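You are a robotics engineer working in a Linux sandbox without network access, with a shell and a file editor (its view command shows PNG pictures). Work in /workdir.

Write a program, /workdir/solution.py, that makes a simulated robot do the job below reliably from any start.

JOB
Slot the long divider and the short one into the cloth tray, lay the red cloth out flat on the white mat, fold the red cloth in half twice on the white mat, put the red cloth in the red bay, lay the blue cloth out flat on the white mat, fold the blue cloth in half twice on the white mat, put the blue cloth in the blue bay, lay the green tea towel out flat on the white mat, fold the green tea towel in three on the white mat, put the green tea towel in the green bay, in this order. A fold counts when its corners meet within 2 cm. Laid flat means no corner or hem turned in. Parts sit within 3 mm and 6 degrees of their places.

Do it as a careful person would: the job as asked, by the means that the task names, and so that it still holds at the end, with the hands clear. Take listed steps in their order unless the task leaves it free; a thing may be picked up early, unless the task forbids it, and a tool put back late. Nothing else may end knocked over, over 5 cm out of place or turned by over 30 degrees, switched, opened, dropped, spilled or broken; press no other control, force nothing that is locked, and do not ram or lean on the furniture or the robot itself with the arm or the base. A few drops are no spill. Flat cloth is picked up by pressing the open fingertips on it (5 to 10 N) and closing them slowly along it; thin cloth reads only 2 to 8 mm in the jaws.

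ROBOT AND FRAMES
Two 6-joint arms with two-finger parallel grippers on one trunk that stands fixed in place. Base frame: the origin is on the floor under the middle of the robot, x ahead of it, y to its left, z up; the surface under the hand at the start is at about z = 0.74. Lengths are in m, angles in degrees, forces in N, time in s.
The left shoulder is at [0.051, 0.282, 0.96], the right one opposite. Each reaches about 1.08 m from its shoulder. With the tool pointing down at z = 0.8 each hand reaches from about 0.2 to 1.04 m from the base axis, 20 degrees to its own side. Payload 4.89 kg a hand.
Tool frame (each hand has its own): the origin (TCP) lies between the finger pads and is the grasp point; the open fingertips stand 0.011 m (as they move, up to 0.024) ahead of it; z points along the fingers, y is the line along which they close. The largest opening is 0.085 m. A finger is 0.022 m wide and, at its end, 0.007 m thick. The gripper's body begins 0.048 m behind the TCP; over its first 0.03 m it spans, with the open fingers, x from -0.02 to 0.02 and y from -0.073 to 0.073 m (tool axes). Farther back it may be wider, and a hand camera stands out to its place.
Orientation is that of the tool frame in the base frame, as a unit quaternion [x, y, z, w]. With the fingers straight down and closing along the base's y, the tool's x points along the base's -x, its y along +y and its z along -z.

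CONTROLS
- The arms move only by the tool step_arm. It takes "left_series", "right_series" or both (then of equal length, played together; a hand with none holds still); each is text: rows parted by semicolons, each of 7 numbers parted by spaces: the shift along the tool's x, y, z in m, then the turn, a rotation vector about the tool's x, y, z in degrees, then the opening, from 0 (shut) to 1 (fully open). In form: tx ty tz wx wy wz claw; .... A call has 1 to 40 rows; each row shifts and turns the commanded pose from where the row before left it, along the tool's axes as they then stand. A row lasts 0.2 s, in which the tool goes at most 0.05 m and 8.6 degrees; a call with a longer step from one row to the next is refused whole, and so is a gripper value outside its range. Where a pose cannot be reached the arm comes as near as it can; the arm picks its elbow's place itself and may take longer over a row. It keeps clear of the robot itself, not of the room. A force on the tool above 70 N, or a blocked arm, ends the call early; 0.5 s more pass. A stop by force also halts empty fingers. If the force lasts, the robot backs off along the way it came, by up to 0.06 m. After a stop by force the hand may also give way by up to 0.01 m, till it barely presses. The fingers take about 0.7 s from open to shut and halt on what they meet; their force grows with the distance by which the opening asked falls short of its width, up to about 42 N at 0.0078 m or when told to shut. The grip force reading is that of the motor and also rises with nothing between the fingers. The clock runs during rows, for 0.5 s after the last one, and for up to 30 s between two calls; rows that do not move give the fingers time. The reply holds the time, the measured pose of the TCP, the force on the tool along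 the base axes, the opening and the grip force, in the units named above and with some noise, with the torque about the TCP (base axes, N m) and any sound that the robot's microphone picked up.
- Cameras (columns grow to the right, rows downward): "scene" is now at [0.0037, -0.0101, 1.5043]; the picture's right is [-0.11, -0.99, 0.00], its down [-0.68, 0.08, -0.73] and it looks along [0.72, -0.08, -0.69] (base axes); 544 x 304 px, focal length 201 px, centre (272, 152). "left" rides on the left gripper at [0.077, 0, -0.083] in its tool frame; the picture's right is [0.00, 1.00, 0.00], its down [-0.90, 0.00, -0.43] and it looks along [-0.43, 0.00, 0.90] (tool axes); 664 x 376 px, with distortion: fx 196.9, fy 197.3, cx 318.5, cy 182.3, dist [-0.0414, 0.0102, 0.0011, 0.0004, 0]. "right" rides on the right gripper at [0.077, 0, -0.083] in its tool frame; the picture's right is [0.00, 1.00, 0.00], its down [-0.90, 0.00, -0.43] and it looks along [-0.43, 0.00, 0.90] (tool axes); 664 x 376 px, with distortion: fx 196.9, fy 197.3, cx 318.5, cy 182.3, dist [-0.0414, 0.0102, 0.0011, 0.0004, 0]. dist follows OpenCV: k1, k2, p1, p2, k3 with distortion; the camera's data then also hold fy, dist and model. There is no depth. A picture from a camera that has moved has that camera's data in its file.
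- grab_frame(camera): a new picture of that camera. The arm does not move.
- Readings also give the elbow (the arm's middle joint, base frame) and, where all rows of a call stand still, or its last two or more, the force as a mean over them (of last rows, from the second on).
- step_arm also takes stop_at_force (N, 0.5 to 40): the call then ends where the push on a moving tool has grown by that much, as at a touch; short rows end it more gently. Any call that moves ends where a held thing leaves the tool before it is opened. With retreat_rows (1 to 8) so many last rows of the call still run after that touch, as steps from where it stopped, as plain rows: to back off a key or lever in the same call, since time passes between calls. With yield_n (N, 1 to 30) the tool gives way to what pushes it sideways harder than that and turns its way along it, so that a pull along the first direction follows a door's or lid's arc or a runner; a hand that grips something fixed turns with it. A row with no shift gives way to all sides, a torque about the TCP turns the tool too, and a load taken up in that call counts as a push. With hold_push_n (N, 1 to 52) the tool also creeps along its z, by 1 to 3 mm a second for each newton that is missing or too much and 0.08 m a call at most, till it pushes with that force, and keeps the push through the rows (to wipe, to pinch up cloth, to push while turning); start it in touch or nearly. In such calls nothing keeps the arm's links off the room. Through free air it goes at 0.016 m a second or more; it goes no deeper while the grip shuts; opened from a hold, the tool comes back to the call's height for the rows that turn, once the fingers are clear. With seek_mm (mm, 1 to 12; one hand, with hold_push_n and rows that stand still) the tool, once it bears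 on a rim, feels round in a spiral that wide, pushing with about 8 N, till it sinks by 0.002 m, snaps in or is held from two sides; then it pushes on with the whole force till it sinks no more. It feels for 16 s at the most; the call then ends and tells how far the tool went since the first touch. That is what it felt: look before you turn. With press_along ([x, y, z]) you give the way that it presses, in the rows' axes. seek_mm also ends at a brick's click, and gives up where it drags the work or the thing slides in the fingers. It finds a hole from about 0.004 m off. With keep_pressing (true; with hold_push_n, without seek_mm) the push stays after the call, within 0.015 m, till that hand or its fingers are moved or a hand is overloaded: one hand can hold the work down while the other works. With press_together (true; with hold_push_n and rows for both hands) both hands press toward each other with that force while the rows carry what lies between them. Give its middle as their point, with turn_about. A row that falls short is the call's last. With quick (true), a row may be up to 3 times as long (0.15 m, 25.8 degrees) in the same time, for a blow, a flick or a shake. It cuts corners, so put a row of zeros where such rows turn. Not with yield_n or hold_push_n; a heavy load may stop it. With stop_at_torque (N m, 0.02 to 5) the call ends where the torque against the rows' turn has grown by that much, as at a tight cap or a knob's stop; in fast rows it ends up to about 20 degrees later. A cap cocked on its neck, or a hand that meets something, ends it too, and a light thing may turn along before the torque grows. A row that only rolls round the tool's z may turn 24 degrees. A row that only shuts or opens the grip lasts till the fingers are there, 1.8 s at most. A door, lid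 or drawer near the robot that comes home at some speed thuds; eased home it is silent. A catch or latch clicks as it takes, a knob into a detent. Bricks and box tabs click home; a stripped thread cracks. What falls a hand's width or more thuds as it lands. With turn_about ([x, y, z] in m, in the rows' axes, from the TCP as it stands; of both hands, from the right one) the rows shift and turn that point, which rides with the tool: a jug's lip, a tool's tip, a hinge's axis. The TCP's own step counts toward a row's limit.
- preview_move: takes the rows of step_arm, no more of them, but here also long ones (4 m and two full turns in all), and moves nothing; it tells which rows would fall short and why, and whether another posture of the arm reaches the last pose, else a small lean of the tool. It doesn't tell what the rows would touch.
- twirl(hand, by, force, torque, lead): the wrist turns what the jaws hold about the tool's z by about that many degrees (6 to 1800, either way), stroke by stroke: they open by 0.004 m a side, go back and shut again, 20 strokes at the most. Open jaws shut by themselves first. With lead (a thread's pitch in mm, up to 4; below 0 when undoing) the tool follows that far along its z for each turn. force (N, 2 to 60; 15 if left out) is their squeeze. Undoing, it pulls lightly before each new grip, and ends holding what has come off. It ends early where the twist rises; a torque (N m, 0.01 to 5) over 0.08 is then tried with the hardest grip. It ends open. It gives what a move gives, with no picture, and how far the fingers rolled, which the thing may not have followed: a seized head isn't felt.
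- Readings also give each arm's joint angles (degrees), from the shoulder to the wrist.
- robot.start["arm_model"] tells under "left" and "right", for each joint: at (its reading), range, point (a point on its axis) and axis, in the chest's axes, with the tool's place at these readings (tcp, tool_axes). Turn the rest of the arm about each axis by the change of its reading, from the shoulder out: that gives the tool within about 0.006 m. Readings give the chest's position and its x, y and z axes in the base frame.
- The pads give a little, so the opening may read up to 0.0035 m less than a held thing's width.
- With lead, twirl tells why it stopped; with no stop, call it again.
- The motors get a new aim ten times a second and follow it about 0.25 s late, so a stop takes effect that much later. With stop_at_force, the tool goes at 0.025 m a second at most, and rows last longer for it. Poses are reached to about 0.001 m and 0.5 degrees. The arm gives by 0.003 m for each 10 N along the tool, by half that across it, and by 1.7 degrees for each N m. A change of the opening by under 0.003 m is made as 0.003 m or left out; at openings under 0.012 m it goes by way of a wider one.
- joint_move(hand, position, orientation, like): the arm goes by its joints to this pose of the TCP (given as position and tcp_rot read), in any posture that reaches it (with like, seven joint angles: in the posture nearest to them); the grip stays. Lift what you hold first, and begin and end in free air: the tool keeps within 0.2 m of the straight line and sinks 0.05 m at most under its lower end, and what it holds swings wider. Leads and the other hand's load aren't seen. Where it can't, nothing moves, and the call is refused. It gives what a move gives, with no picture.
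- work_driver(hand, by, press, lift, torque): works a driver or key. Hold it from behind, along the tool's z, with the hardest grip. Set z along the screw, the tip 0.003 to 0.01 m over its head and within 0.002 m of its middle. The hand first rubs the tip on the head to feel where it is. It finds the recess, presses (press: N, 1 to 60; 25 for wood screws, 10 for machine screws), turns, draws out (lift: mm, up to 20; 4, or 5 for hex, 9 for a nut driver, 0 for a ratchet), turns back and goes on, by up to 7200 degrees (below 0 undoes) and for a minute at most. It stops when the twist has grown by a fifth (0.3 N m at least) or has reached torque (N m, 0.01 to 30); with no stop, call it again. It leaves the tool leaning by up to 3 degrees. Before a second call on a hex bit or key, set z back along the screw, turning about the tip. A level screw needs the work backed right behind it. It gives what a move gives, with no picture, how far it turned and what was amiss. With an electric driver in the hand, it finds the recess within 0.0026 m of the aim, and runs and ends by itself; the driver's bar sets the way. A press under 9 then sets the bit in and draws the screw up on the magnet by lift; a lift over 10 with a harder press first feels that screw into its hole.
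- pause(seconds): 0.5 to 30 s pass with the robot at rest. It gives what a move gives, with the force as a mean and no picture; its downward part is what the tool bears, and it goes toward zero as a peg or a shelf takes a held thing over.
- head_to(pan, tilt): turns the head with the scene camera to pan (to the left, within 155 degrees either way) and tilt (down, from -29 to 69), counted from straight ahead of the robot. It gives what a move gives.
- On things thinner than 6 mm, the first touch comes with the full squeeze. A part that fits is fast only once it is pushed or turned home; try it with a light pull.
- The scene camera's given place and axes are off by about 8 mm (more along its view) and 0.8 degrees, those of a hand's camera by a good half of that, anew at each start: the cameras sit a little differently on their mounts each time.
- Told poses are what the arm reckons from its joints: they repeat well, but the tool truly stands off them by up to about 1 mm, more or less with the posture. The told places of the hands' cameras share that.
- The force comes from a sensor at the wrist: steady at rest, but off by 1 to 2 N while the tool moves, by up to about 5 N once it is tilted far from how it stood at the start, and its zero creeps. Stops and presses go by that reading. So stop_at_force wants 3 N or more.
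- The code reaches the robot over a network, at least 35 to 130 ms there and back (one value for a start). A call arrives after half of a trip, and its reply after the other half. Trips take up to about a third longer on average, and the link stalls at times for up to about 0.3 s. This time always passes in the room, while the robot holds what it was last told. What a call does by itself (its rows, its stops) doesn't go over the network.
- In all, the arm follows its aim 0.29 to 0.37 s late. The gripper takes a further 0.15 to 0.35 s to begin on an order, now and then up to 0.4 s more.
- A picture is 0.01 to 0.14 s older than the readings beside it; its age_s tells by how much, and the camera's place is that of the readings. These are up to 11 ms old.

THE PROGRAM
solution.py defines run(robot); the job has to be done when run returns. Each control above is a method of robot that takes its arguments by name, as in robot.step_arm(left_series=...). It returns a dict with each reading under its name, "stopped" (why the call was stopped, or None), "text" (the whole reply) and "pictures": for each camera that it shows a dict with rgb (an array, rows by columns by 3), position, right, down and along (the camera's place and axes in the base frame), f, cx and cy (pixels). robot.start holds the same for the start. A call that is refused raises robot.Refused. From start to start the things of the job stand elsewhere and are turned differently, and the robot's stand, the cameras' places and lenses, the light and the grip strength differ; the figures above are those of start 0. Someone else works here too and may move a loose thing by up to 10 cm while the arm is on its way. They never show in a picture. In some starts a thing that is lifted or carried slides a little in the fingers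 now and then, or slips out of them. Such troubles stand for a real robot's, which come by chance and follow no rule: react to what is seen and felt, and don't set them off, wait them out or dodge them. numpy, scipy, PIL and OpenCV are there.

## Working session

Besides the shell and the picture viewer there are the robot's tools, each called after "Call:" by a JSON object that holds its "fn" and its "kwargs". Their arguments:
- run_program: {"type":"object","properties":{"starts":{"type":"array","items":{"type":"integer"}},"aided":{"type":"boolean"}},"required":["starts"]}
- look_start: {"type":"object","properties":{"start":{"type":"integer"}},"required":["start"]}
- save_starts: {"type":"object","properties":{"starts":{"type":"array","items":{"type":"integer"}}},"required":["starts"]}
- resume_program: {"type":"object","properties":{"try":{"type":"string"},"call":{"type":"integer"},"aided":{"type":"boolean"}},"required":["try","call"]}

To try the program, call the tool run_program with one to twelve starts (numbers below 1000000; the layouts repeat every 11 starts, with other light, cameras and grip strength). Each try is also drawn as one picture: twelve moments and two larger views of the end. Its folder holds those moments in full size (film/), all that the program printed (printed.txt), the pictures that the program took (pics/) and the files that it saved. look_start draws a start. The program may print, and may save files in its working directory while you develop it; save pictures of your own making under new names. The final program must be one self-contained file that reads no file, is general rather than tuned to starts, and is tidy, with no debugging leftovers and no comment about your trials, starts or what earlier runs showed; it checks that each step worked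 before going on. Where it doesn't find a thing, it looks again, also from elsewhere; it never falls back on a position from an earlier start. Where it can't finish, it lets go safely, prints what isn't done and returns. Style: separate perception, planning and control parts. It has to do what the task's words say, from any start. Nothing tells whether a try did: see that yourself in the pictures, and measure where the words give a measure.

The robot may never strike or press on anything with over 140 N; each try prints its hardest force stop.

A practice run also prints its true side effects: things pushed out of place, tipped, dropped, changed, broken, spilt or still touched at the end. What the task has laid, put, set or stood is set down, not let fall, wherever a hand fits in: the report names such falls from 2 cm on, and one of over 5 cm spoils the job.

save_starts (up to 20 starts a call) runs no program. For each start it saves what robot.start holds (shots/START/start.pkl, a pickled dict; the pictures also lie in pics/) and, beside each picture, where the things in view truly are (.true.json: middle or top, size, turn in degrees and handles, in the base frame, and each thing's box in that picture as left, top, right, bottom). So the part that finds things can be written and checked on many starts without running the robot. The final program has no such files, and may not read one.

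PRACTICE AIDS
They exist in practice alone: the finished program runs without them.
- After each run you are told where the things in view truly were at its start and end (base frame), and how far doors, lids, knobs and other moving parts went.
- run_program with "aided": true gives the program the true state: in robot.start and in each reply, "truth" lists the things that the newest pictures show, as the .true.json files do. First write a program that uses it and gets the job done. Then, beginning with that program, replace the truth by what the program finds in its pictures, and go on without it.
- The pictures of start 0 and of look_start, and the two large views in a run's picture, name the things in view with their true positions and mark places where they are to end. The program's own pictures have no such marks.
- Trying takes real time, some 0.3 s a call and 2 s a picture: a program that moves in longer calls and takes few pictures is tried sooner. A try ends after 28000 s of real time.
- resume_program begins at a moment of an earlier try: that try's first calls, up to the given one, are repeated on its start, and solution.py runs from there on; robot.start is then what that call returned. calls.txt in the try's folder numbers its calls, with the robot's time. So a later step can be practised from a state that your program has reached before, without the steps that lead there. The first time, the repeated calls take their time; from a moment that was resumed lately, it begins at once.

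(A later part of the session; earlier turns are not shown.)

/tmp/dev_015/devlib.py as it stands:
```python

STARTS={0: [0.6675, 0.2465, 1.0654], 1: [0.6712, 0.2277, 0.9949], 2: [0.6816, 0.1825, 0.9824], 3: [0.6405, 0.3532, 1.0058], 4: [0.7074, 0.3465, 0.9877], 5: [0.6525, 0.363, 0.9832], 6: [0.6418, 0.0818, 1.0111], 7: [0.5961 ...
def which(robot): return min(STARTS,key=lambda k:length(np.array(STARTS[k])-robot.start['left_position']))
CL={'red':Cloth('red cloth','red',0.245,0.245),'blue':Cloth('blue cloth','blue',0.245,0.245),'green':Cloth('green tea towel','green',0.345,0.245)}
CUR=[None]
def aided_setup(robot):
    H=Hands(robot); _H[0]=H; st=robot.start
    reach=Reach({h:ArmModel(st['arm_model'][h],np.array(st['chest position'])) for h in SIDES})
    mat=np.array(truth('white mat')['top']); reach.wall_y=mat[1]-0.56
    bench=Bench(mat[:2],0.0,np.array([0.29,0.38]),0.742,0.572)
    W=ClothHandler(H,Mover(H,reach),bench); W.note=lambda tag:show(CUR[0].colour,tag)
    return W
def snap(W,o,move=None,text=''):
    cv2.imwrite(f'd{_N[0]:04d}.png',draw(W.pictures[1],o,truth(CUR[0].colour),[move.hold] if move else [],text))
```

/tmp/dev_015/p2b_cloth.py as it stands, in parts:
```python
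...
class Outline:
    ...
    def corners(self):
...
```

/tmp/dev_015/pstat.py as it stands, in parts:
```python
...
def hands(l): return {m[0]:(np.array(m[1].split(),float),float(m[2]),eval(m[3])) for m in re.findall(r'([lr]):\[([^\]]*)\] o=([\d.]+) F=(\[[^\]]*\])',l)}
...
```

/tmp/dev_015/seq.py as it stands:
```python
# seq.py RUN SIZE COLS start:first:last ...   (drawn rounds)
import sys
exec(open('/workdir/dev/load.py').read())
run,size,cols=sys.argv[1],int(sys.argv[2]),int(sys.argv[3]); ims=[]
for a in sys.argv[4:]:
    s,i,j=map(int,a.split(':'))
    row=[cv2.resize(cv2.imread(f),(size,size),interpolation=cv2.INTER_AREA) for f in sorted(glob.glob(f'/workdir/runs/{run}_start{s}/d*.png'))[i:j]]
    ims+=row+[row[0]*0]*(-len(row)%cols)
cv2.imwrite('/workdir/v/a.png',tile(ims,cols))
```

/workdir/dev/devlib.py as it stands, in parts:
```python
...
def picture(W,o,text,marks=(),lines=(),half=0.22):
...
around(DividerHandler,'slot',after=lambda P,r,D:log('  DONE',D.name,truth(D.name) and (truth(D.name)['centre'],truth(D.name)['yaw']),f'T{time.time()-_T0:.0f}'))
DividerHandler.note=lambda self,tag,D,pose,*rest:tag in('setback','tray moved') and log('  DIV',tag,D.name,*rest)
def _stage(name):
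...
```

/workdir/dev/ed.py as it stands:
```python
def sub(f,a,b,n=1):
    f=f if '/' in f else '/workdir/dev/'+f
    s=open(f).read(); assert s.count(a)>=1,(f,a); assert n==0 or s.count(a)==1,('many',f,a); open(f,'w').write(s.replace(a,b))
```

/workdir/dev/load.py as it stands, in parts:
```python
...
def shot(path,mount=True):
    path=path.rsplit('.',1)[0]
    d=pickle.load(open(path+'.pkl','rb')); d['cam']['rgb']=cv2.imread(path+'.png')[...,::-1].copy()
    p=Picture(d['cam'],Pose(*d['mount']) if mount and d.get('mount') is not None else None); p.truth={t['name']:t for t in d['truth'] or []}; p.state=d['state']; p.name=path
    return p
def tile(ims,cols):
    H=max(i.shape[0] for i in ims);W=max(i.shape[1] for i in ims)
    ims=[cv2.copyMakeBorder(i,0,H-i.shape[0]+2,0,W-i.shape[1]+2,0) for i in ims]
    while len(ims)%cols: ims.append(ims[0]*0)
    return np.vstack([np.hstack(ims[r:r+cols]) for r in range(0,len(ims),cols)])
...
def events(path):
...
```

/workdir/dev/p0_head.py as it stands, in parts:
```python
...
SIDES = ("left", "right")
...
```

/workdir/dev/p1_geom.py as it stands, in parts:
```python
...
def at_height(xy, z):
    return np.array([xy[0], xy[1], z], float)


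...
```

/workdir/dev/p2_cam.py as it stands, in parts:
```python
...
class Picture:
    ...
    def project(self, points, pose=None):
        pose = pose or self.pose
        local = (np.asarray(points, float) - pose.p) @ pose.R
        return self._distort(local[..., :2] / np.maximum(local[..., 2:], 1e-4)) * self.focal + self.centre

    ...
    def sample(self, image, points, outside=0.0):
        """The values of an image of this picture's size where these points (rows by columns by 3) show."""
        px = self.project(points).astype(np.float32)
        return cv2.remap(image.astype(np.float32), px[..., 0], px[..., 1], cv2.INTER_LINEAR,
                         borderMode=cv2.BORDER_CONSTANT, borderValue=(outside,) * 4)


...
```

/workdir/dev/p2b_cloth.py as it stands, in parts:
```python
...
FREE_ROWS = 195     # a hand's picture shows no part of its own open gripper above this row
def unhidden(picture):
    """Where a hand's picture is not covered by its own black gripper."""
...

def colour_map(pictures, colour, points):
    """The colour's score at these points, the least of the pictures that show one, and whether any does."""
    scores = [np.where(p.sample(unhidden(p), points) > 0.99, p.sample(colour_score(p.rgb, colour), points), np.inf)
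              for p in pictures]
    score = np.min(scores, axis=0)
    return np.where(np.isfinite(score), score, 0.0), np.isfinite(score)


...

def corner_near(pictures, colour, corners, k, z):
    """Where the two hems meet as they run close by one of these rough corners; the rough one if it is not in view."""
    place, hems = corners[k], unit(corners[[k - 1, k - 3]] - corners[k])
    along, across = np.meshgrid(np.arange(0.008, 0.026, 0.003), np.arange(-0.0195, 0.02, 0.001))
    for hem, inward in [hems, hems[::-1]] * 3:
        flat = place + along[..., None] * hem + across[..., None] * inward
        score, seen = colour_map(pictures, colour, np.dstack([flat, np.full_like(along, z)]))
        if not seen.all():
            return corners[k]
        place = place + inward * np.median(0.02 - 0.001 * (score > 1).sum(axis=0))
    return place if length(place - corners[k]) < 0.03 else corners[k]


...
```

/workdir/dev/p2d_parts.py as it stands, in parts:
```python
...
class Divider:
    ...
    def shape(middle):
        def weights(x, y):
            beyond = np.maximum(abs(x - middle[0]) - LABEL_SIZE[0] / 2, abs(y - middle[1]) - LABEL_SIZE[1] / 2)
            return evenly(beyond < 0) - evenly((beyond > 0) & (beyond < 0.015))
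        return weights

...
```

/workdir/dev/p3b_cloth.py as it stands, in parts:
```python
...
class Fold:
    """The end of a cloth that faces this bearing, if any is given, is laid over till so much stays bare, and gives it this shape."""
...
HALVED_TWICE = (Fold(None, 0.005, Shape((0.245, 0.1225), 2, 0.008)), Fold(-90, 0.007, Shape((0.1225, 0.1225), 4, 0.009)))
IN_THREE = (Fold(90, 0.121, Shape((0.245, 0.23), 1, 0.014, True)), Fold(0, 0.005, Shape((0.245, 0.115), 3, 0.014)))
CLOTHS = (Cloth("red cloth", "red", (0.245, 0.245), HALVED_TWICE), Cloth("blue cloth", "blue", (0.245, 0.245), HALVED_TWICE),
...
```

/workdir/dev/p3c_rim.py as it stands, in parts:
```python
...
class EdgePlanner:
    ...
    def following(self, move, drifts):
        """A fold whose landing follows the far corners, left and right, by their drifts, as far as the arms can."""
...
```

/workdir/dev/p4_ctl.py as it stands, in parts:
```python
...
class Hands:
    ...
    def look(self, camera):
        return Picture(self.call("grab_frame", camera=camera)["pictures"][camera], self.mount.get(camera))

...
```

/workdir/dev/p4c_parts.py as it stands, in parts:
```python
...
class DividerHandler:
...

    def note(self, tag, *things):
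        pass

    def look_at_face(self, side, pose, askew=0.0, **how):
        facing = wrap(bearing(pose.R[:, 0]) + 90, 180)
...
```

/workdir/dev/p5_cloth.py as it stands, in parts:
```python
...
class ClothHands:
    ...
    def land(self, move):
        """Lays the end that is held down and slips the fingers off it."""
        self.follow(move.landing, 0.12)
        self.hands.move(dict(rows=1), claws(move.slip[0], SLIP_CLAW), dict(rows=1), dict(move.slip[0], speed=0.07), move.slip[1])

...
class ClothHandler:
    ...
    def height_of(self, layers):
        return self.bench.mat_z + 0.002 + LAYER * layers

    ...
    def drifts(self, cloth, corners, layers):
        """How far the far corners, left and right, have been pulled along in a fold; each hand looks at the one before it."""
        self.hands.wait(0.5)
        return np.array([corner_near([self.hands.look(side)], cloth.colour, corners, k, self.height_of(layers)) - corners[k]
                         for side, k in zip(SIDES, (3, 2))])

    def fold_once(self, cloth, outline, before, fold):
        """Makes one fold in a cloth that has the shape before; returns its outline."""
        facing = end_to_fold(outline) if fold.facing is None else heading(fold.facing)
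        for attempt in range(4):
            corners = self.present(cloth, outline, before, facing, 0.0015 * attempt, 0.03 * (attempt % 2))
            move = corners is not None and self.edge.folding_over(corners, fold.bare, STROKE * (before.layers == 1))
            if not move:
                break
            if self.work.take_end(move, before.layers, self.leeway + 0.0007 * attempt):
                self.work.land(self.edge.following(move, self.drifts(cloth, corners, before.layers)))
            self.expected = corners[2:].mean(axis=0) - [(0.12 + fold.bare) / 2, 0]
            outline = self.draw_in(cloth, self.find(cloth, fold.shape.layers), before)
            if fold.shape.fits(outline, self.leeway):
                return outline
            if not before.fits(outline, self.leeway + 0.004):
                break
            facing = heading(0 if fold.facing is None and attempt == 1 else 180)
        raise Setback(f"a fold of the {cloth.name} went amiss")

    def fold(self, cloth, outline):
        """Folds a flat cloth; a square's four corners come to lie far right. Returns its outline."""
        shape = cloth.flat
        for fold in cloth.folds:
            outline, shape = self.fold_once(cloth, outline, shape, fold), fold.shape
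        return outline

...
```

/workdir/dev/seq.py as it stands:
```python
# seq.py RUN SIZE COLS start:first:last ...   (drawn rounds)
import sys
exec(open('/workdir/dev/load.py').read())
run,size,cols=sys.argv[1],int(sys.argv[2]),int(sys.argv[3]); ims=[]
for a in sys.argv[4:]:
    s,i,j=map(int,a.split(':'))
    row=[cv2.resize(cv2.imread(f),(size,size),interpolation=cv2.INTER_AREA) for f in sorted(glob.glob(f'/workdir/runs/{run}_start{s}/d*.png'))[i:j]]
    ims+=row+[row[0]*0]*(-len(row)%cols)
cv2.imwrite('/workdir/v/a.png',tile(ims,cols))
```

View /workdir/v/a.png

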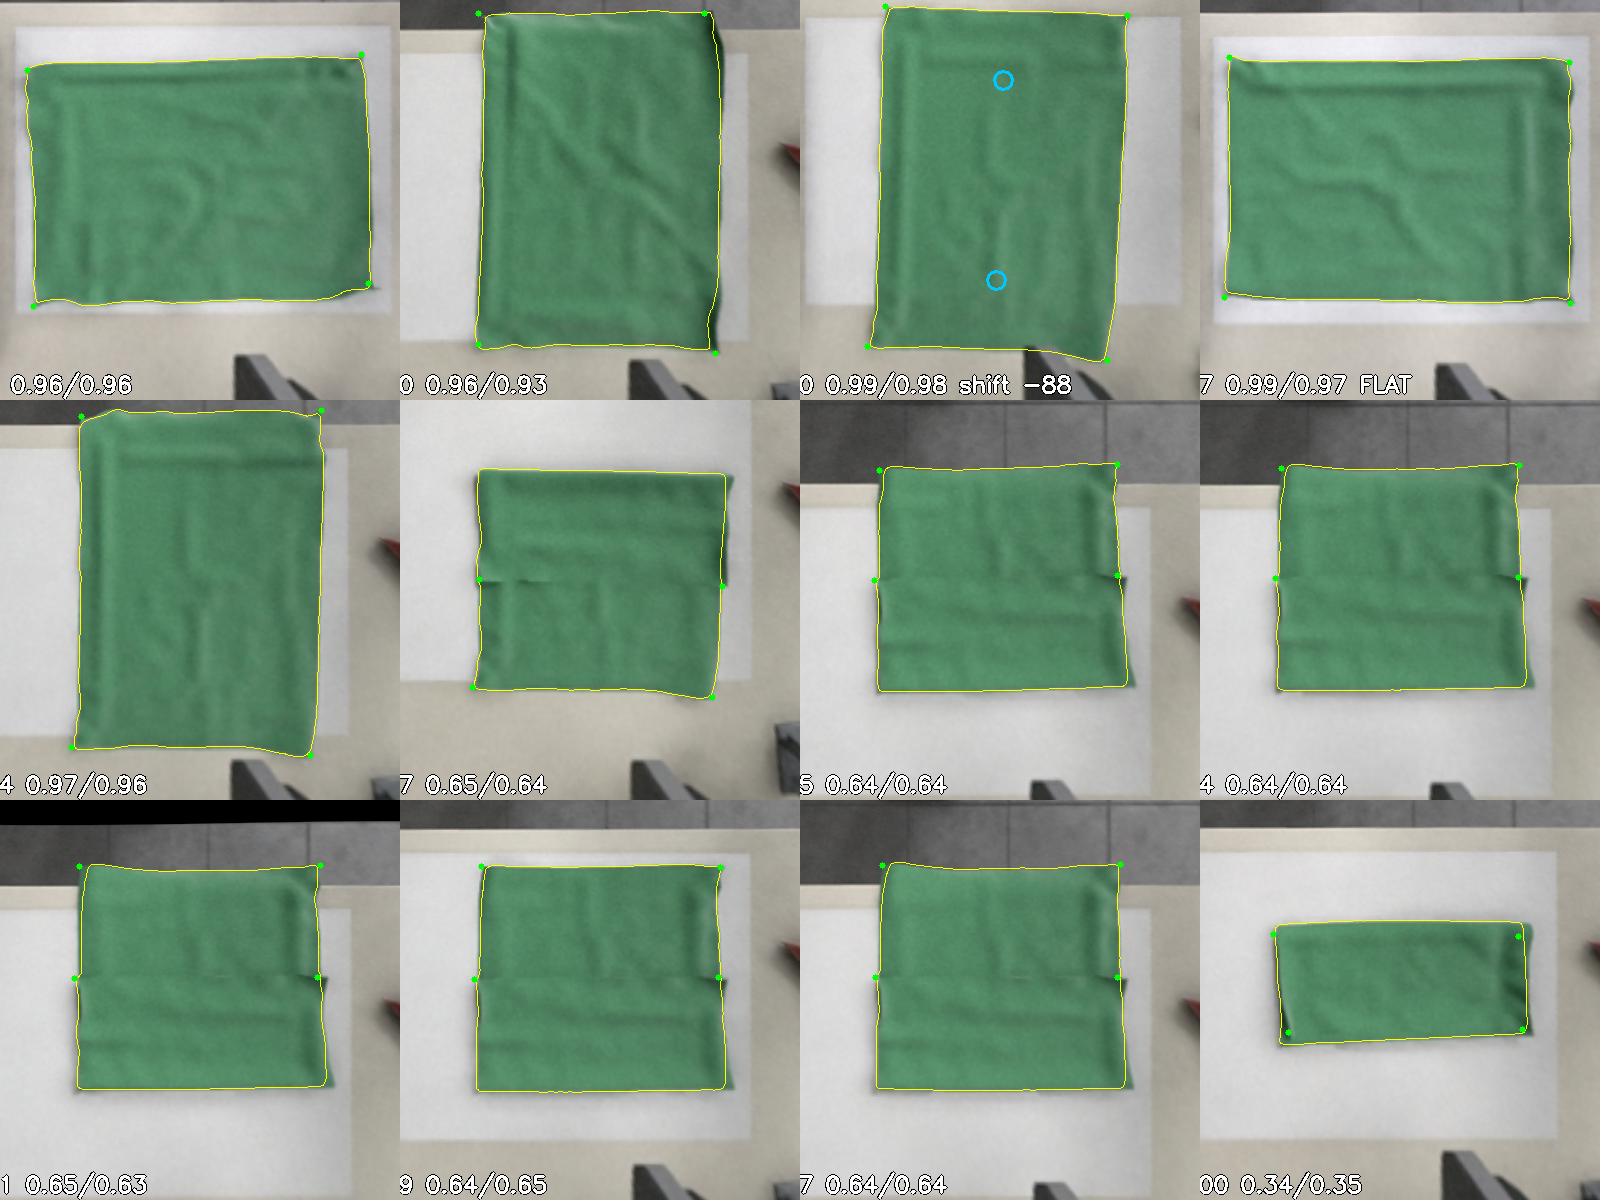

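```bash
cd /workdir; cat > /tmp/t61.py <<'E'
exec(open('/workdir/dev/load.py').read())
ims=[]
for f in sum((runs(r) for r in sys.argv[1:]),[]):
  for e in events(f):
    if e['ev']=='drift':
        for s,n,k,d in (('left',e['n']-1,3,e['d'][0]),('right',e['n'],2,e['d'][1])):
            p=shot(f'{f}/g{n:04d}_{s}.png'); im=p.rgb[...,::-1].astype(np.uint8).copy(); im[~unhidden(p)]//=2; im[~unhidden(p),2]+=90
            for q,c in ((e['corners'][k],(0,255,255)),(e['corners'][k]+d,(255,255,255))):
                uv=p.project(at_height(q,0.745)[None]); uv=uv[0] if isinstance(uv,tuple) else uv
                cv2.circle(im,tuple(int(v) for v in np.ravel(uv)[:2]),4,c,1)
            ims.append(im)
cv2.imwrite('/workdir/v/a.png',tile(ims[:8],2))
E
grep -n 'def ' dev/p2_cam.py; python3 /tmp/t61.py 049
```

```text
6:def white_balanced(rgb):
19:    def __init__(self, data, mount=None):
28:    def _distort(self, q):
36:    def project(self, points, pose=None):
41:    def rays(self, pixels):
48:    def on_plane(self, pixels, z):
52:    def sample(self, image, points, outside=0.0):
62:    def __init__(self, centre, half, cell):
67:    def points(self, z):
71:    def to_world(self, pixels):
74:    def to_pixels(self, xy):
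77:    def pick(self, image, xy):
82:def colour_score(rgb, colour):
```

View /workdir/v/a.png

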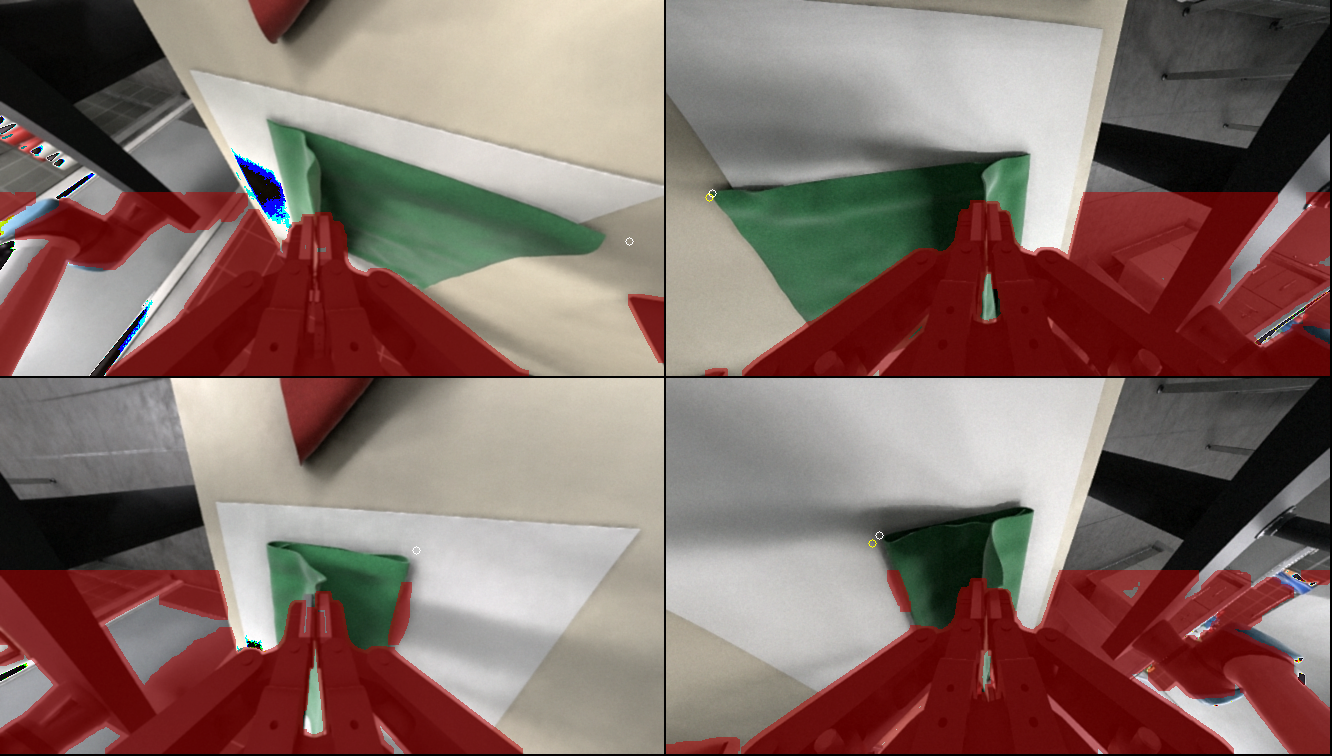

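```bash
cd /workdir; sed -n 1,60p dev/p2_cam.py | sed -n 14,30p; cat > /tmp/e3.py <<'E'
exec(open('/workdir/dev/ed.py').read())
D='/workdir/dev/'; f=D+'p2b_cloth.py'
sub(f,'''def colour_map(pictures, colour, points):
    """The colour's score at these points, the least of the pictures that show one, and whether any does."""
    scores = [np.where(p.sample(unhidden(p), points)''','''def beside_shut_jaws(picture):
    """Where a hand's picture is not covered by its shut gripper, even if deep shadows lie round it."""
    rows, columns = np.indices(picture.rgb.shape[:2])
    return rows < np.interp(abs(columns - picture.centre[0]), [45, 60, 240], [FREE_ROWS - 10, 240, 370])


def colour_map(pictures, colour, points, clear=unhidden):
    """The colour's score at these points, the least of the pictures that show one, and whether any does."""
    scores = [np.where(p.sample(clear(p), points)''')
sub(f,'def corner_near(pictures, colour, corners, k, z):','def corner_near(pictures, colour, corners, k, z, clear=unhidden):')
sub(f,'np.full_like(along, z)]))','np.full_like(along, z)]), clear)')
f=D+'p5_cloth.py'
sub(f,'''        return np.array([corner_near([self.hands.look(side)], cloth.colour, corners, k, self.height_of(layers)) - corners[k]
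                         for side, k in zip(SIDES, (3, 2))])''','''        return np.array([corner_near([self.hands.look(side)], cloth.colour, corners, k, self.height_of(layers), beside_shut_jaws)
                         - corners[k] for side, k in zip(SIDES, (3, 2))])''')
sub(f,'''                self.work.land(self.edge.following(move, self.drifts(cloth, corners, before.layers)))''','''                self.work.land(move if fold.bare > 0.05 else self.edge.following(move, self.drifts(cloth, corners, before.layers)))''')
sub(D+'p3b_cloth.py','Fold(90, 0.121,','Fold(90, 0.125,')
E
python3 /tmp/e3.py
```

```text
class Picture:
    """A picture with its camera model; mount corrects the told place of the camera in its own axes."""

    def __init__(self, data, mount=None):
        self.rgb = white_balanced(np.asarray(data["rgb"]))
        axes = np.array([data["right"], data["down"], data["along"]], float).T
        self.told = Pose(np.array(data["position"], float), Rotation.from_matrix(axes).as_matrix())
        self.pose = self.told if mount is None else self.told @ mount
        self.focal = np.array([data["f"], data.get("fy", data["f"])], float)
        self.centre = np.array([data["cx"], data["cy"]], float)
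        self.dist = np.array(data.get("dist", [0.0] * 5), float)

    def _distort(self, q):
        k1, k2, p1, p2, k3 = self.dist
        x, y = q[..., 0], q[..., 1]
```

```bash
cd /workdir; sed -i '/^ *self\.note(/d' dev/p4c_parts.py; python3 - <<'E'
exec(open('/workdir/dev/ed.py').read())
sub('/workdir/dev/p4c_parts.py','''    def note(self, tag, *things):
        pass

''','')
s=open('/workdir/dev/devlib.py').read().split('\n'); open('/workdir/dev/devlib.py','w').write('\n'.join(l for l in s if not l.startswith('DividerHandler.note')))
E
cat > /tmp/t62.py <<'E'
exec(open('/workdir/dev/load.py').read())
f='/workdir/runs/049_start0'
for e in events(f):
    if e['ev']=='drift':
        print([np.round(1000*(corner_near([shot(f'{f}/g{n:04d}_{s}.png')],'green',e['corners'],k,0.746,beside_shut_jaws)-e['corners'][k])) for s,n,k in(('left',e['n']-1,3),('right',e['n'],2))])
E
python3 /tmp/t62.py; ls -d runs/02[2-7]* ; for r in 023 024 025 026 027; do d=$(ls -d runs/${r}_* | head -1); echo "### $d"; awk '/^def run\(robot\)/{n=NR} {a[NR]=$0} END{for(i=n;i<=NR;i++)print a[i]}' $d/solution.py | cut -c1-220; grep -v '^\[' $d/log.txt | tail -8 | cut -c1-200; done 2>/dev/null | head -170
```

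```text
[array([0., 0.]), array([0., 0.])]
[array([-3., -4.]), array([-6., -5.])]
runs/022_start1
runs/023_start1
runs/024_start1
runs/025_start1
runs/026_start1
runs/026_start12
runs/026_start17
runs/026_start23
runs/026_start34
runs/026_start45
runs/026_start56
runs/026_start6
runs/027_start1
### runs/023_start1
def run(robot):
  try:
    CAP[0]=500
    W=resumed(robot,'012_start1'); W.expected=W.bench.mat+[0,0.15]; C=CL['red']; H=W.hands; K=W.work
    o=W.find(C); g=W.outline_of(CL['green'],o.centre)
    link=min(g.points,key=lambda p:length(p-o.nearest(p)))
    def spot(x):
        P=x.inner(0.016); return P[np.argmin(abs(np.linalg.norm(P-link,axis=1)-0.065)+0.1*np.linalg.norm(P-x.centre,axis=1))]
    a,b=spot(o),spot(g); u=unit(b-a); log('link',link,a,b)
    hold=Hold('corner',(b,a),u,0.1,Pinch(0,0.8,0,8.0))
    spots=W.planner.pinch_choices(hold,SIDES)[0][1]
    mv=Move(hold,Rig(W.reach,spots),None,0)
    K.pinch(mv)
    H.move({s:H.pose(s).raised(0.04) for s in SIDES},dict(rows=2))
    U=at_height(u,0)
    for k in range(12):
        st=H.nudge({'left':[(0.003*U,0.0)]*2+[(0*U,0.0)]*2,'right':[(-0.003*U,0.0)]*2+[(0*U,0.0)]*2})
        log('  pull',k,'span',mm(length(H.pose('left').p-H.pose('right').p)),H.force('left'),H.force('right'),H.opening('left'),H.opening('right'),st)
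        if st: break
    H.look('left');H.look('right');H.look('scene')
    K.let_go(SIDES)
    W.find(C); log(truth('green')['own_corners'],truth('red c')['own_corners'])
  except Exception: log(traceback.format_exc())
  log('real',time.time()-_T0)
  pull 6 span 191 [  9.3 -30.9  -1.6] [-10.5  31.6   0.8] 0.0021 0.004 None
  pull 7 span 201 [ 10.4 -33.1  -1.5] [-10.8  33.4   1.1] 0.0023 0.004 None
  pull 8 span 212 [  9.9 -34.   -1.2] [-11.6  34.1   1.4] 0.0023 0.004 None
  pull 9 span 223 [ 11.2 -37.6  -0.1] [-12.8  37.6   1.1] 0.0027 0.004 None
  pull 10 span 237 [ 10.  -34.9   0.1] [-12.3  34.5   0.9] 0.0032 0.004 None
  pull 11 span 246 [ 11.7 -38.1  -0.4] [-13.4  37.9   0.3] 0.0032 0.004 None
  VIEW red 0.34 0.29 at [-7, 20] box [272, 118] -84 true [149, 164, 222, 82] z [3, 1, 11, 36] top 43 T166
real 165.63739252090454
### runs/024_start1
def run(robot):
  try:
    CAP[0]=500
    W=resumed(robot,'012_start1'); W.expected=W.bench.mat+[0,0.15]; C=CL['red']; H=W.hands; K=W.work
    o=W.find(C); g=W.outline_of(CL['green'],o.centre)
    link=min(g.points,key=lambda p:length(p-o.nearest(p)))
    def spot(x,d):
        P=x.inner(0.016); return P[np.argmin(abs(np.linalg.norm(P-link,axis=1)-d)+0.1*np.linalg.norm(P-x.centre,axis=1))]
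    a,b=spot(o,0.075),spot(g,0.075); u=unit(b-a); log('link',link,a,b)
    hold=Hold('corner',(b,a),u,0.1,Pinch(0,0.8,0,8.0))
    spots=W.planner.pinch_choices(hold,SIDES)[0][1]
    mv=Move(hold,Rig(W.reach,spots),None,0)
    K.pinch(mv)
    H.move({s:H.pose(s).raised(0.04) for s in SIDES},dict(rows=2))
    U=at_height(u,0)
    def pull(n,d):
      for k in range(n):
        st=H.nudge({'left':[(d/4*U,0.0)]*2+[(0*U,0.0)]*2,'right':[(-d/4*U,0.0)]*2+[(0*U,0.0)]*2})
        log('  pull',k,'span',mm(length(H.pose('left').p-H.pose('right').p)),H.force('left'),H.force('right'),H.opening('left'),H.opening('right'),st)
        if st or length(H.force('left'))>62: break
    pull(1,0.012)
    goal={}
    for s in SIDES:
        p=H.pose(s); r=W.reach.arms[s].posture(p).wrist_roll
        opts=[Pose(p.p,turn(UP,a)@p.R) for a in (70,-70)]
        goal[s]=min(opts,key=lambda q:abs(W.reach.arms[s].posture(q).wrist_roll))
    log('apart',W.reach.apart(goal))
    H.move(goal,dict(rows=2))
    pull(14,0.01)
    H.look('left');H.look('right');H.look('scene')
    H.nudge({'left':[(-0.01*U,0.0)]*2+[(0*U,0.0)]*2,'right':[(0.01*U,0.0)]*2+[(0*U,0.0)]*2})
    K.let_go(SIDES)
    W.find(C); log(truth('green')['own_corners'],truth('red c')['own_corners'])
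  except Exception: log(traceback.format_exc())
  log('real',time.time()-_T0)
  pull 8 span 226 [  8.3 -30.6  -2.1] [-9.7 30.8  2.2] 0.0061 0.0076 None
  pull 9 span 233 [  9.2 -35.3  -1.5] [-10.5  35.3   2.1] 0.0063 0.008 None
  pull 10 span 244 [  9.1 -35.6  -1. ] [-10.9  35.9   1.4] 0.0061 0.0076 None
  pull 11 span 254 [  8.7 -32.9  -1.8] [-10.4  33.2   1.2] 0.0061 0.0076 None
  pull 12 span 263 [  8.9 -35.1  -2.2] [-10.   34.7   1.5] 0.0061 0.0088 None
  pull 13 span 275 [  8.1 -30.4  -1.6] [-8.7 30.1  1.2] 0.0053 0.0061 None
  VIEW red 0.34 0.29 at [-22, 75] box [325, 115] 85 true [189, 165, 183, 202] z [15, 2, 11, 4] top 38 T156
real 155.54269814491272
### runs/025_start1
def run(robot):
  try:
    CAP[0]=500
    W=resumed(robot,'012_start1'); W.expected=W.bench.mat+[0,0.15]; C=CL['red']; H=W.hands; K=W.work; M=W.mover
    o=W.find(C); g=W.outline_of(CL['green'],o.centre)
    link=np.array(truth('red c')['own_corners'][0][:2])+[0.003,0.004]
    def spot(x,d):
        P=x.inner(0.016); return P[np.argmin(abs(np.linalg.norm(P-link,axis=1)-d)+0.1*np.linalg.norm(P-x.centre,axis=1))]
    a=spot(o,0.14); u=unit(link-a); U=at_height(u,0); V=at_height(left_of(u),0); log('link',link,a)
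    hold=Hold('corner',(link,a),u,0.1,Pinch(0,0.8,0,8.0))
    spots=W.planner.pinch_choices(hold,SIDES)[0][1]
    mv=Move(hold,Rig(W.reach,{'right':spots['right']}),None,0)
    push=M.touch(spots,0.8)
    H.nudge(K.close_along({'right':spots['right']},push,hold.pinch,u))
    H.move({'right':H.pose('right').raised(0.02),'left':H.pose('left').raised(0.03)},{'left_claw':0.0,'rows':4})
    p=H.pose('left'); z=0.74+touch_height(p.R,0.0)
    H.move({'left':Pose(at_height(p.p,z+0.004),p.R),'speed':0.05},dict(rows=3))
    def say(t): log('  ',t,'span',mm(length(H.pose('left').p-H.pose('right').p)),H.force('left'),H.force('right'),H.opening('right'),mm(H.pose('left').p))
    for k in range(6):
        f=H.force('left')[2]
        if f>50: break
        H.nudge({'left':[(-min(0.008,(55-f)/3300)*UP,0.0)]+[(0*U,0.0)]*3}); say('press')
    for k in range(8):
        H.nudge({'right':[(-0.004*U,0.0)]*2+[(0*U,0.0)]*2}); say('pull')
        if length(H.force('right'))>22: break
    for k in range(2):
        st=H.nudge({'left':[(0.004*V*s,0.0) for s in (1,1,-1,-1,-1,-1,1,1)]+[(0*U,0.0)]*2}); say(f'rub {st}')
    for k in range(3):
        H.nudge({'right':[(-0.004*U,0.0)]*2+[(0*U,0.0)]*2}); say('pull')
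    H.look('left');H.look('right')
    H.move({'right':H.pose('right').shifted(0.02*U)})
    H.move({'left':H.pose('left').raised(0.08)})
    H.move({'right':H.pose('right').shifted(-0.07*U)})
    K.let_go(['right'])
    W.find(C); log(truth('green')['own_corners'],truth('red c')['own_corners'])
  except Exception: log(traceback.format_exc())
  log('real',time.time()-_T0)
   pull span 183 [-0.9 -8.4 50.2] [-4.3 22.3 -2.9] 0.0053 [700, 72, 766]
   rub None span 183 [ 4.4 -9.7 47.9] [-4.  21.8 -2.7] 0.0053 [702, 72, 766]
   rub None span 183 [  6.3 -10.4  47.5] [-3.9 21.9 -2.6] 0.0053 [702, 72, 766]
   pull span 191 [ 4.5 -9.8 48.2] [-4.  21.5 -1.9] 0.0048 [702, 72, 766]
   pull span 199 [ 4.7 -9.8 48.3] [-4.2 20.7 -2.1] 0.0048 [702, 72, 766]
   pull span 208 [ 4.6 -9.5 48.2] [-3.9 19.8 -2.3] 0.0044 [702, 72, 766]
  VIEW red 0.35 0.31 at [10, -64] box [308, 114] -86 true [206, 142, 162, 156] z [6, 1, 22, 1] top 45 T338
real 337.6417932510376
### runs/026_start1
def run(robot):
  try:
    H=Hands(robot); _H[0]=H; st=robot.start
    reach=Reach({h:ArmModel(st['arm_model'][h],np.array(st['chest position'])) for h in SIDES})
    my=truth('white mat')['top'][1]; reach.wall_y=my-0.56; bench=Bench(np.array([0.74,my]),0.0,np.array([0.29,0.38]),0.742,0.572); M=Mover(H,reach)
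    W=ClothHandler(H,M,bench,Tray(M,bench)); K=W.work; C=CL['red']
    for v in range(6):
        try: os.mkdir(f'/tmp/claim/{my:.2f}_{v}'); break
        except FileExistsError: pass
        except OSError: v=int(RNG.integers(6)); break
    log('VARIANT',v,my)
    W.expected=bench.mat+[0,0.3]; o=W.find(C); g=W.outline_of(CL['green'],o.centre)
    tip=np.array(truth('red c')['own_corners'][0]); link=tip[:2]
    if v==0:
        M.rest('right')
        for b in (180,160,200,135,90,45,0):
            M.look_at('left',tip,[b,b-10,b+10],distance=0.16,steepness=25)
    def spot(x,d):
        P=x.inner(0.012); return P[np.argmin(abs(np.linalg.norm(P-link,axis=1)-d)+0.1*np.linalg.norm(P-x.centre,axis=1))]
    a=spot(g,0.02) if v in (1,2) else spot(o,0.045); u=unit(link-a); U=at_height(u,0)
    hold=Hold('corner',(a,),u,0.1,Pinch(0,0.5,0,7.0))
    spots=W.planner.pinch_choices(hold,('left',))[0][1]
    K.pinch(Move(hold,Rig(W.reach,spots),None,0)); P=H.pose('left'); Y=np.array([0,1.0,0]); X=np.array([1.0,0,0])
    if v==0: H.move({'left':P.shifted(-0.14*Y+0.03*UP)},dict(rows=2),quick=True)
    if v==1: H.move({'left':P.raised(0.1),'speed':0.03},{'left':P.raised(0.12).shifted(0.12*Y)},{'left':P.raised(0.03).shifted(0.12*Y)})
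    if v==2: H.move({'left':P.raised(0.14)},{'left':P.raised(0.14).shifted(0.12*Y)},dict(rows=2),quick=True); H.move({'left':P.raised(0.03).shifted(0.12*Y)})
    if v==3: H.move({'left':P.shifted(-0.03*Y+0.003*UP),'speed':0.006},{'left':P.shifted(-0.15*Y+0.02*UP),'speed':0.1})
    if v==4:
        Q=P.raised(0.3).shifted(-0.15*Y); H.move({'left':Q})
        H.move(*[l for k in range(6) for l in ({'left':Q.raised(-0.135)},dict(rows=1),{'left':Q},dict(rows=1))],quick=True)
        H.move({'left':P.raised(0.02).shifted(-0.35*Y)})
    if v==5: H.move({'left':P.shifted(0.04*X+0.02*Y+0.003*UP),'speed':0.02},{'left':P.shifted(0.06*X+0.02*Y+0.05*UP),'speed':0.03},{'left':P.shifted(-0.2*Y+0.05*UP)})
    K.let_go(['left'])
    W.find(C); a=np.array(truth('red c')['own_corners'][0]); b=np.array(truth('green')['own_corners'][2]); log('RESULT',v,my,mm(length(a-b)),a,b)
  except Exception: log(traceback.format_exc())
  log('real',time.time()-_T0)
VARIANT 0 -0.13
  VIEW red 0.24 0.20 at [-26, 246] box [177, 96] -80 true [111, 69, 99, 114] z [5, 2, 1, 48] top 67 T5
    pinch corner {'l': 2.3} 
  VIEW red 0.27 0.24 at [-4, 157] box [166, 125] 10 true [119, 106, 96, 83] z [22, 4, 1, 33] top 51 T95
RESULT 0 -0.13 59 [0.666 0.068 0.764] [0.695 0.114 0.742]
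real 95.30846762657166
### runs/027_start1
def run(robot):
  try:
    CAP[0]=700
```

```bash
cd /workdir; d=runs/027_start1; awk '/^def run\(robot\)/{n=NR} {a[NR]=$0} END{for(i=n;i<=NR;i++)print a[i]}' $d/solution.py | cut -c1-200; grep -v '^\[' $d/log.txt | tail -30 | cut -c1-160; ls runs/048_start25/d*.png | wc -l;  grep -E 'VIEW blue|LOST' runs/048_start25/log.txt | cut -c1-130; python3 dev/seq.py 048 250 7 25:30:58
```

```text
def run(robot):
  try:
    CAP[0]=700
    W=resumed(robot,'012_start1'); W.expected=W.bench.mat+[0,0.15]; C=CL['red']; H=W.hands; K=W.work
    o=W.find(C); g=W.outline_of(CL['green'],o.centre)
    link=min(g.points,key=lambda p:length(p-o.nearest(p)))
    def spot(x,d):
        P=x.inner(0.02); return P[np.argmin(abs(np.linalg.norm(P-link,axis=1)-d)+0.1*np.linalg.norm(P-x.centre,axis=1))]
    a,b=spot(o,0.165),spot(g,0.165); u=unit(b-a); log('link',link,a,b)
    hold=Hold('corner',(b,a),u,0.1,Pinch(0,0.8,0,8.0))
    spots={s:Pose(at_height(p,W.bench.height_at(p)+touch_height(tool_down(),0.8)),tool_down(W.reach.outward(s,p)-140)) for s,p in zip(SIDES,(b,a))}
    K.pinch(Move(hold,Rig(W.reach,spots),None,0))
    U=at_height(u,0); P=H.poses()
    legs=[{s:Pose(P[s].p+0.003*UP+sg*U*0.06*k/10,turn(UP,29*k)@P[s].R) for s,sg in zip(SIDES,(-1,1))} for k in range(1,11)]
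    log([round(W.reach.apart(l),3) for l in legs])
    H.move(*legs,dict(rows=2))
    def pull(n,d):
      for k in range(n):
        st=H.nudge({'left':[(d/4*U,0.0)]*2+[(0*U,0.0)]*2,'right':[(-d/4*U,0.0)]*2+[(0*U,0.0)]*2})
        log('  pull',k,'span',mm(length(H.pose('left').p-H.pose('right').p)),H.force('left'),H.force('right'),H.opening('left'),H.opening('right'),st)
        if st or length(H.force('left'))>62: break
    H.look('left');H.look('right')
    pull(16,0.014)
    H.look('left');H.look('right')
    H.nudge({'left':[(-0.01*U,0.0)]*2+[(0*U,0.0)]*2,'right':[(0.01*U,0.0)]*2+[(0*U,0.0)]*2})
    K.let_go(SIDES)
    W.find(C); log(truth('green')['own_corners'],truth('red c')['own_corners'])
  except Exception: log(traceback.format_exc())
  log('real',time.time()-_T0)
  VIEW red 0.42 0.38 at [-16, 33] box [345, 118] -79 true [205, 172, 231, 135] z [5, 1, 13, 2] top 25 T4
link [0.694 0.074] [ 0.724 -0.088] [0.592 0.199]
    pinch corner {'l': 8.4, 'r': 6.1} 
  pull 0 span 198 [  2.2 -16.    2.3] [-4.  15.6  6.2] 0.0027 0.0071 None
  pull 1 span 208 [  4.1 -21.7   1.6] [-7.1 22.1  8. ] 0.0027 0.0071 None
  pull 2 span 217 [  7.6 -30.2   2.7] [-9.7 29.8  8.7] 0.0027 0.0071 None
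  pull 3 span 223 [  9.7 -39.1   1.2] [-13.7  39.2  10.2] 0.0027 0.008 None
  pull 4 span 232 [ 12.7 -47.4   1.6] [-15.3  45.8  11.8] 0.0027 0.0088 None
  pull 5 span 238 [ 17.5 -57.2   0.5] [-17.7  56.4  10.5] 0.0027 0.0071 None
  pull 6 span 230 [  4.6 -20.3   0.5] [-6.6 20.2  4. ] 0.0032 0.0067 stopped in row 4 (right hand): the force on the tool passed its limit at 70 N (the readings
  BAY red False at [1, 1] box [109, 41] -1 area 0.30 true [149, 214, 178, 111] z [-732, -682, -741, -734] top -677 tray err [0, 0]
Traceback (most recent call last):
  File "solution.py", line 2662, in run
    W.find(C); log(truth('green')['own_corners'],truth('red c')['own_corners'])
    ~~~~~~^^^
  File "solution.py", line 2554, in g
    r=f(self,*a,**k)
  File "solution.py", line 2350, in find
    raise Setback(f"the {cloth.name} was not found")
<run_path>.Setback: the red cloth was not found

real 258.16924357414246
45
  VIEW blue 0.32 0.28 at [89, 299] box [208, 116] 68 true [93, 48, 164, 117] z [-1, 22, 5, -1] top 44 T984
  VIEW blue 0.47 0.47 at [5, 17] box [285, 137] 88 true [81, 170, 118, 210] z [1, 9, 1, 3] top 31 T1049
  VIEW blue 0.55 0.56 at [-37, -7] box [229, 191] 88 true [54, 139, 146, 190] z [20, 27, 2, 1] top 33 T1114
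  VIEW blue 0.72 0.72 at [-1, -1] box [239, 192] -2 true [112, 234, 161, 229] z [1, 8, 3, 8] top 29 T1190
    LOST {'r': 0.0, 'l': 0.0}
  VIEW blue 0.69 0.68 at [5, 25] box [242, 198] 0 true [75, 242, 153, 242] z [1, 8, 1, 2] top 22 T1228
    LOST {'r': 3.6, 'l': 0.0}
    LOST {'r': 3.2, 'l': 0.0}
  VIEW blue 0.43 0.42 at [-35, -54] box [219, 201] 15 true [168, 211, 216, 168] z [1, 9, 16, 6] top 35 T1306
    LOST {'r': 0.0, 'l': 4.4}
    LOST {'r': 0.0, 'l': 4.0}
  VIEW blue 0.42 0.40 at [-17, 76] box [219, 203] -21 true [184, 161, 176, 200] z [1, 1, 6, 1] top 33 T1381
    LOST {'r': 2.4, 'l': 0.0}
    LOST {'r': 2.0, 'l': 0.0}
  VIEW blue 0.4 0.39 at [1, -81] box [251, 162] -26 true [151, 180, 206, 152] z [1, 15, 5, 9] top 31 T1463
    LOST {'r': 3.2, 'l': 0.0}
    LOST {'r': 3.2, 'l': 0.0}
  VIEW blue 0.35 0.32 at [-4, -83] box [229, 169] 18 true [112, 190, 219, 147] z [1, 13, 7, 7] top 49 T1547
    LOST {'r': 0.0}
  VIEW blue 0.41 0.39 at [-32, -109] box [261, 140] -38 true [152, 128, 196, 60] z [5, 1, 20, 1] top 41 T1592
    LOST {'r': 2.4, 'l': 0.0}
    LOST {'r': 2.4, 'l': 0.0}
  VIEW blue 0.48 0.47 at [19, -105] box [235, 186] 19 true [109, 154, 224, 151] z [11, 10, 6, 9] top 36 T1698
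    LOST {'r': 3.2, 'l': 0.0}
    LOST {'r': 0.0, 'l': 0.0}
  VIEW blue 0.38 0.34 at [-93, -81] box [206, 144] -18 true [80, 113, 120, 105] z [1, 5, -53, 3] top 37 T1796
    LOST {'r': 0.0, 'l': 2.8}
    LOST {'r': 0.0, 'l': 1.6}
  VIEW blue 0.35 0.33 at [-21, 69] box [211, 186] -9 true [155, 118, 158, 171] z [38, 18, 1, 1] top 42 T1887
    LOST {'r': 0.0}
  VIEW blue 0.36 0.34 at [-24, 51] box [218, 168] 45 true [149, 119, 140, 167] z [16, 6, 1, 2] top 52 T1930
    LOST {'r': 3.2, 'l': 0.0}
    LOST {'r': 3.2, 'l': 0.0}
  VIEW blue 0.38 0.36 at [-6, -92] box [224, 168] 18 true [163, 167, 219, 182] z [1, 15, 14, 4] top 40 T2009
  VIEW blue 0.4 0.39 at [-4, -84] box [237, 164] 19 true [160, 184, 237, 180] z [1, 15, 10, 10] top 38 T2045
    LOST {'r': 0.0, 'l': 3.2}
    LOST {'r': 0.0, 'l': 3.2}
  VIEW blue 0.38 0.35 at [-40, 81] box [236, 187] -14 true [182, 219, 245, 207] z [26, 4, 5, 1] top 37 T2141
    LOST {'r': 0.0, 'l': 3.6}
    LOST {'r': 0.0, 'l': 3.6}
  VIEW blue 0.37 0.34 at [-1, 69] box [200, 198] 65 true [176, 171, 181, 207] z [33, 4, 6, 1] top 36 T2268
    LOST {'r': 0.0, 'l': 0.0}
  VIEW blue 0.38 0.36 at [-9, 61] box [215, 189] -30 true [169, 197, 212, 200] z [18, 3, 5, 2] top 45 T2341
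    LOST {'l': 0.0}
  VIEW blue 0.41 0.39 at [-19, 96] box [255, 135] 67 true [165, 109, 226, 79] z [1, 16, -1, 1] top 41 T2387
    LOST {'r': 0.0, 'l': 0.0}
  VIEW blue 0.32 0.32 at [-22, 35] box [232, 107] 36 true [174, 112, 103, 77] z [1, 11, 3, 1] top 46 T2449
    LOST {'r': 0.4}
  VIEW blue 0.3 0.30 at [37, 36] box [228, 136] 10 true [195, 45, 71, 118] z [22, 1, 2, 1] top 56 T2500
```

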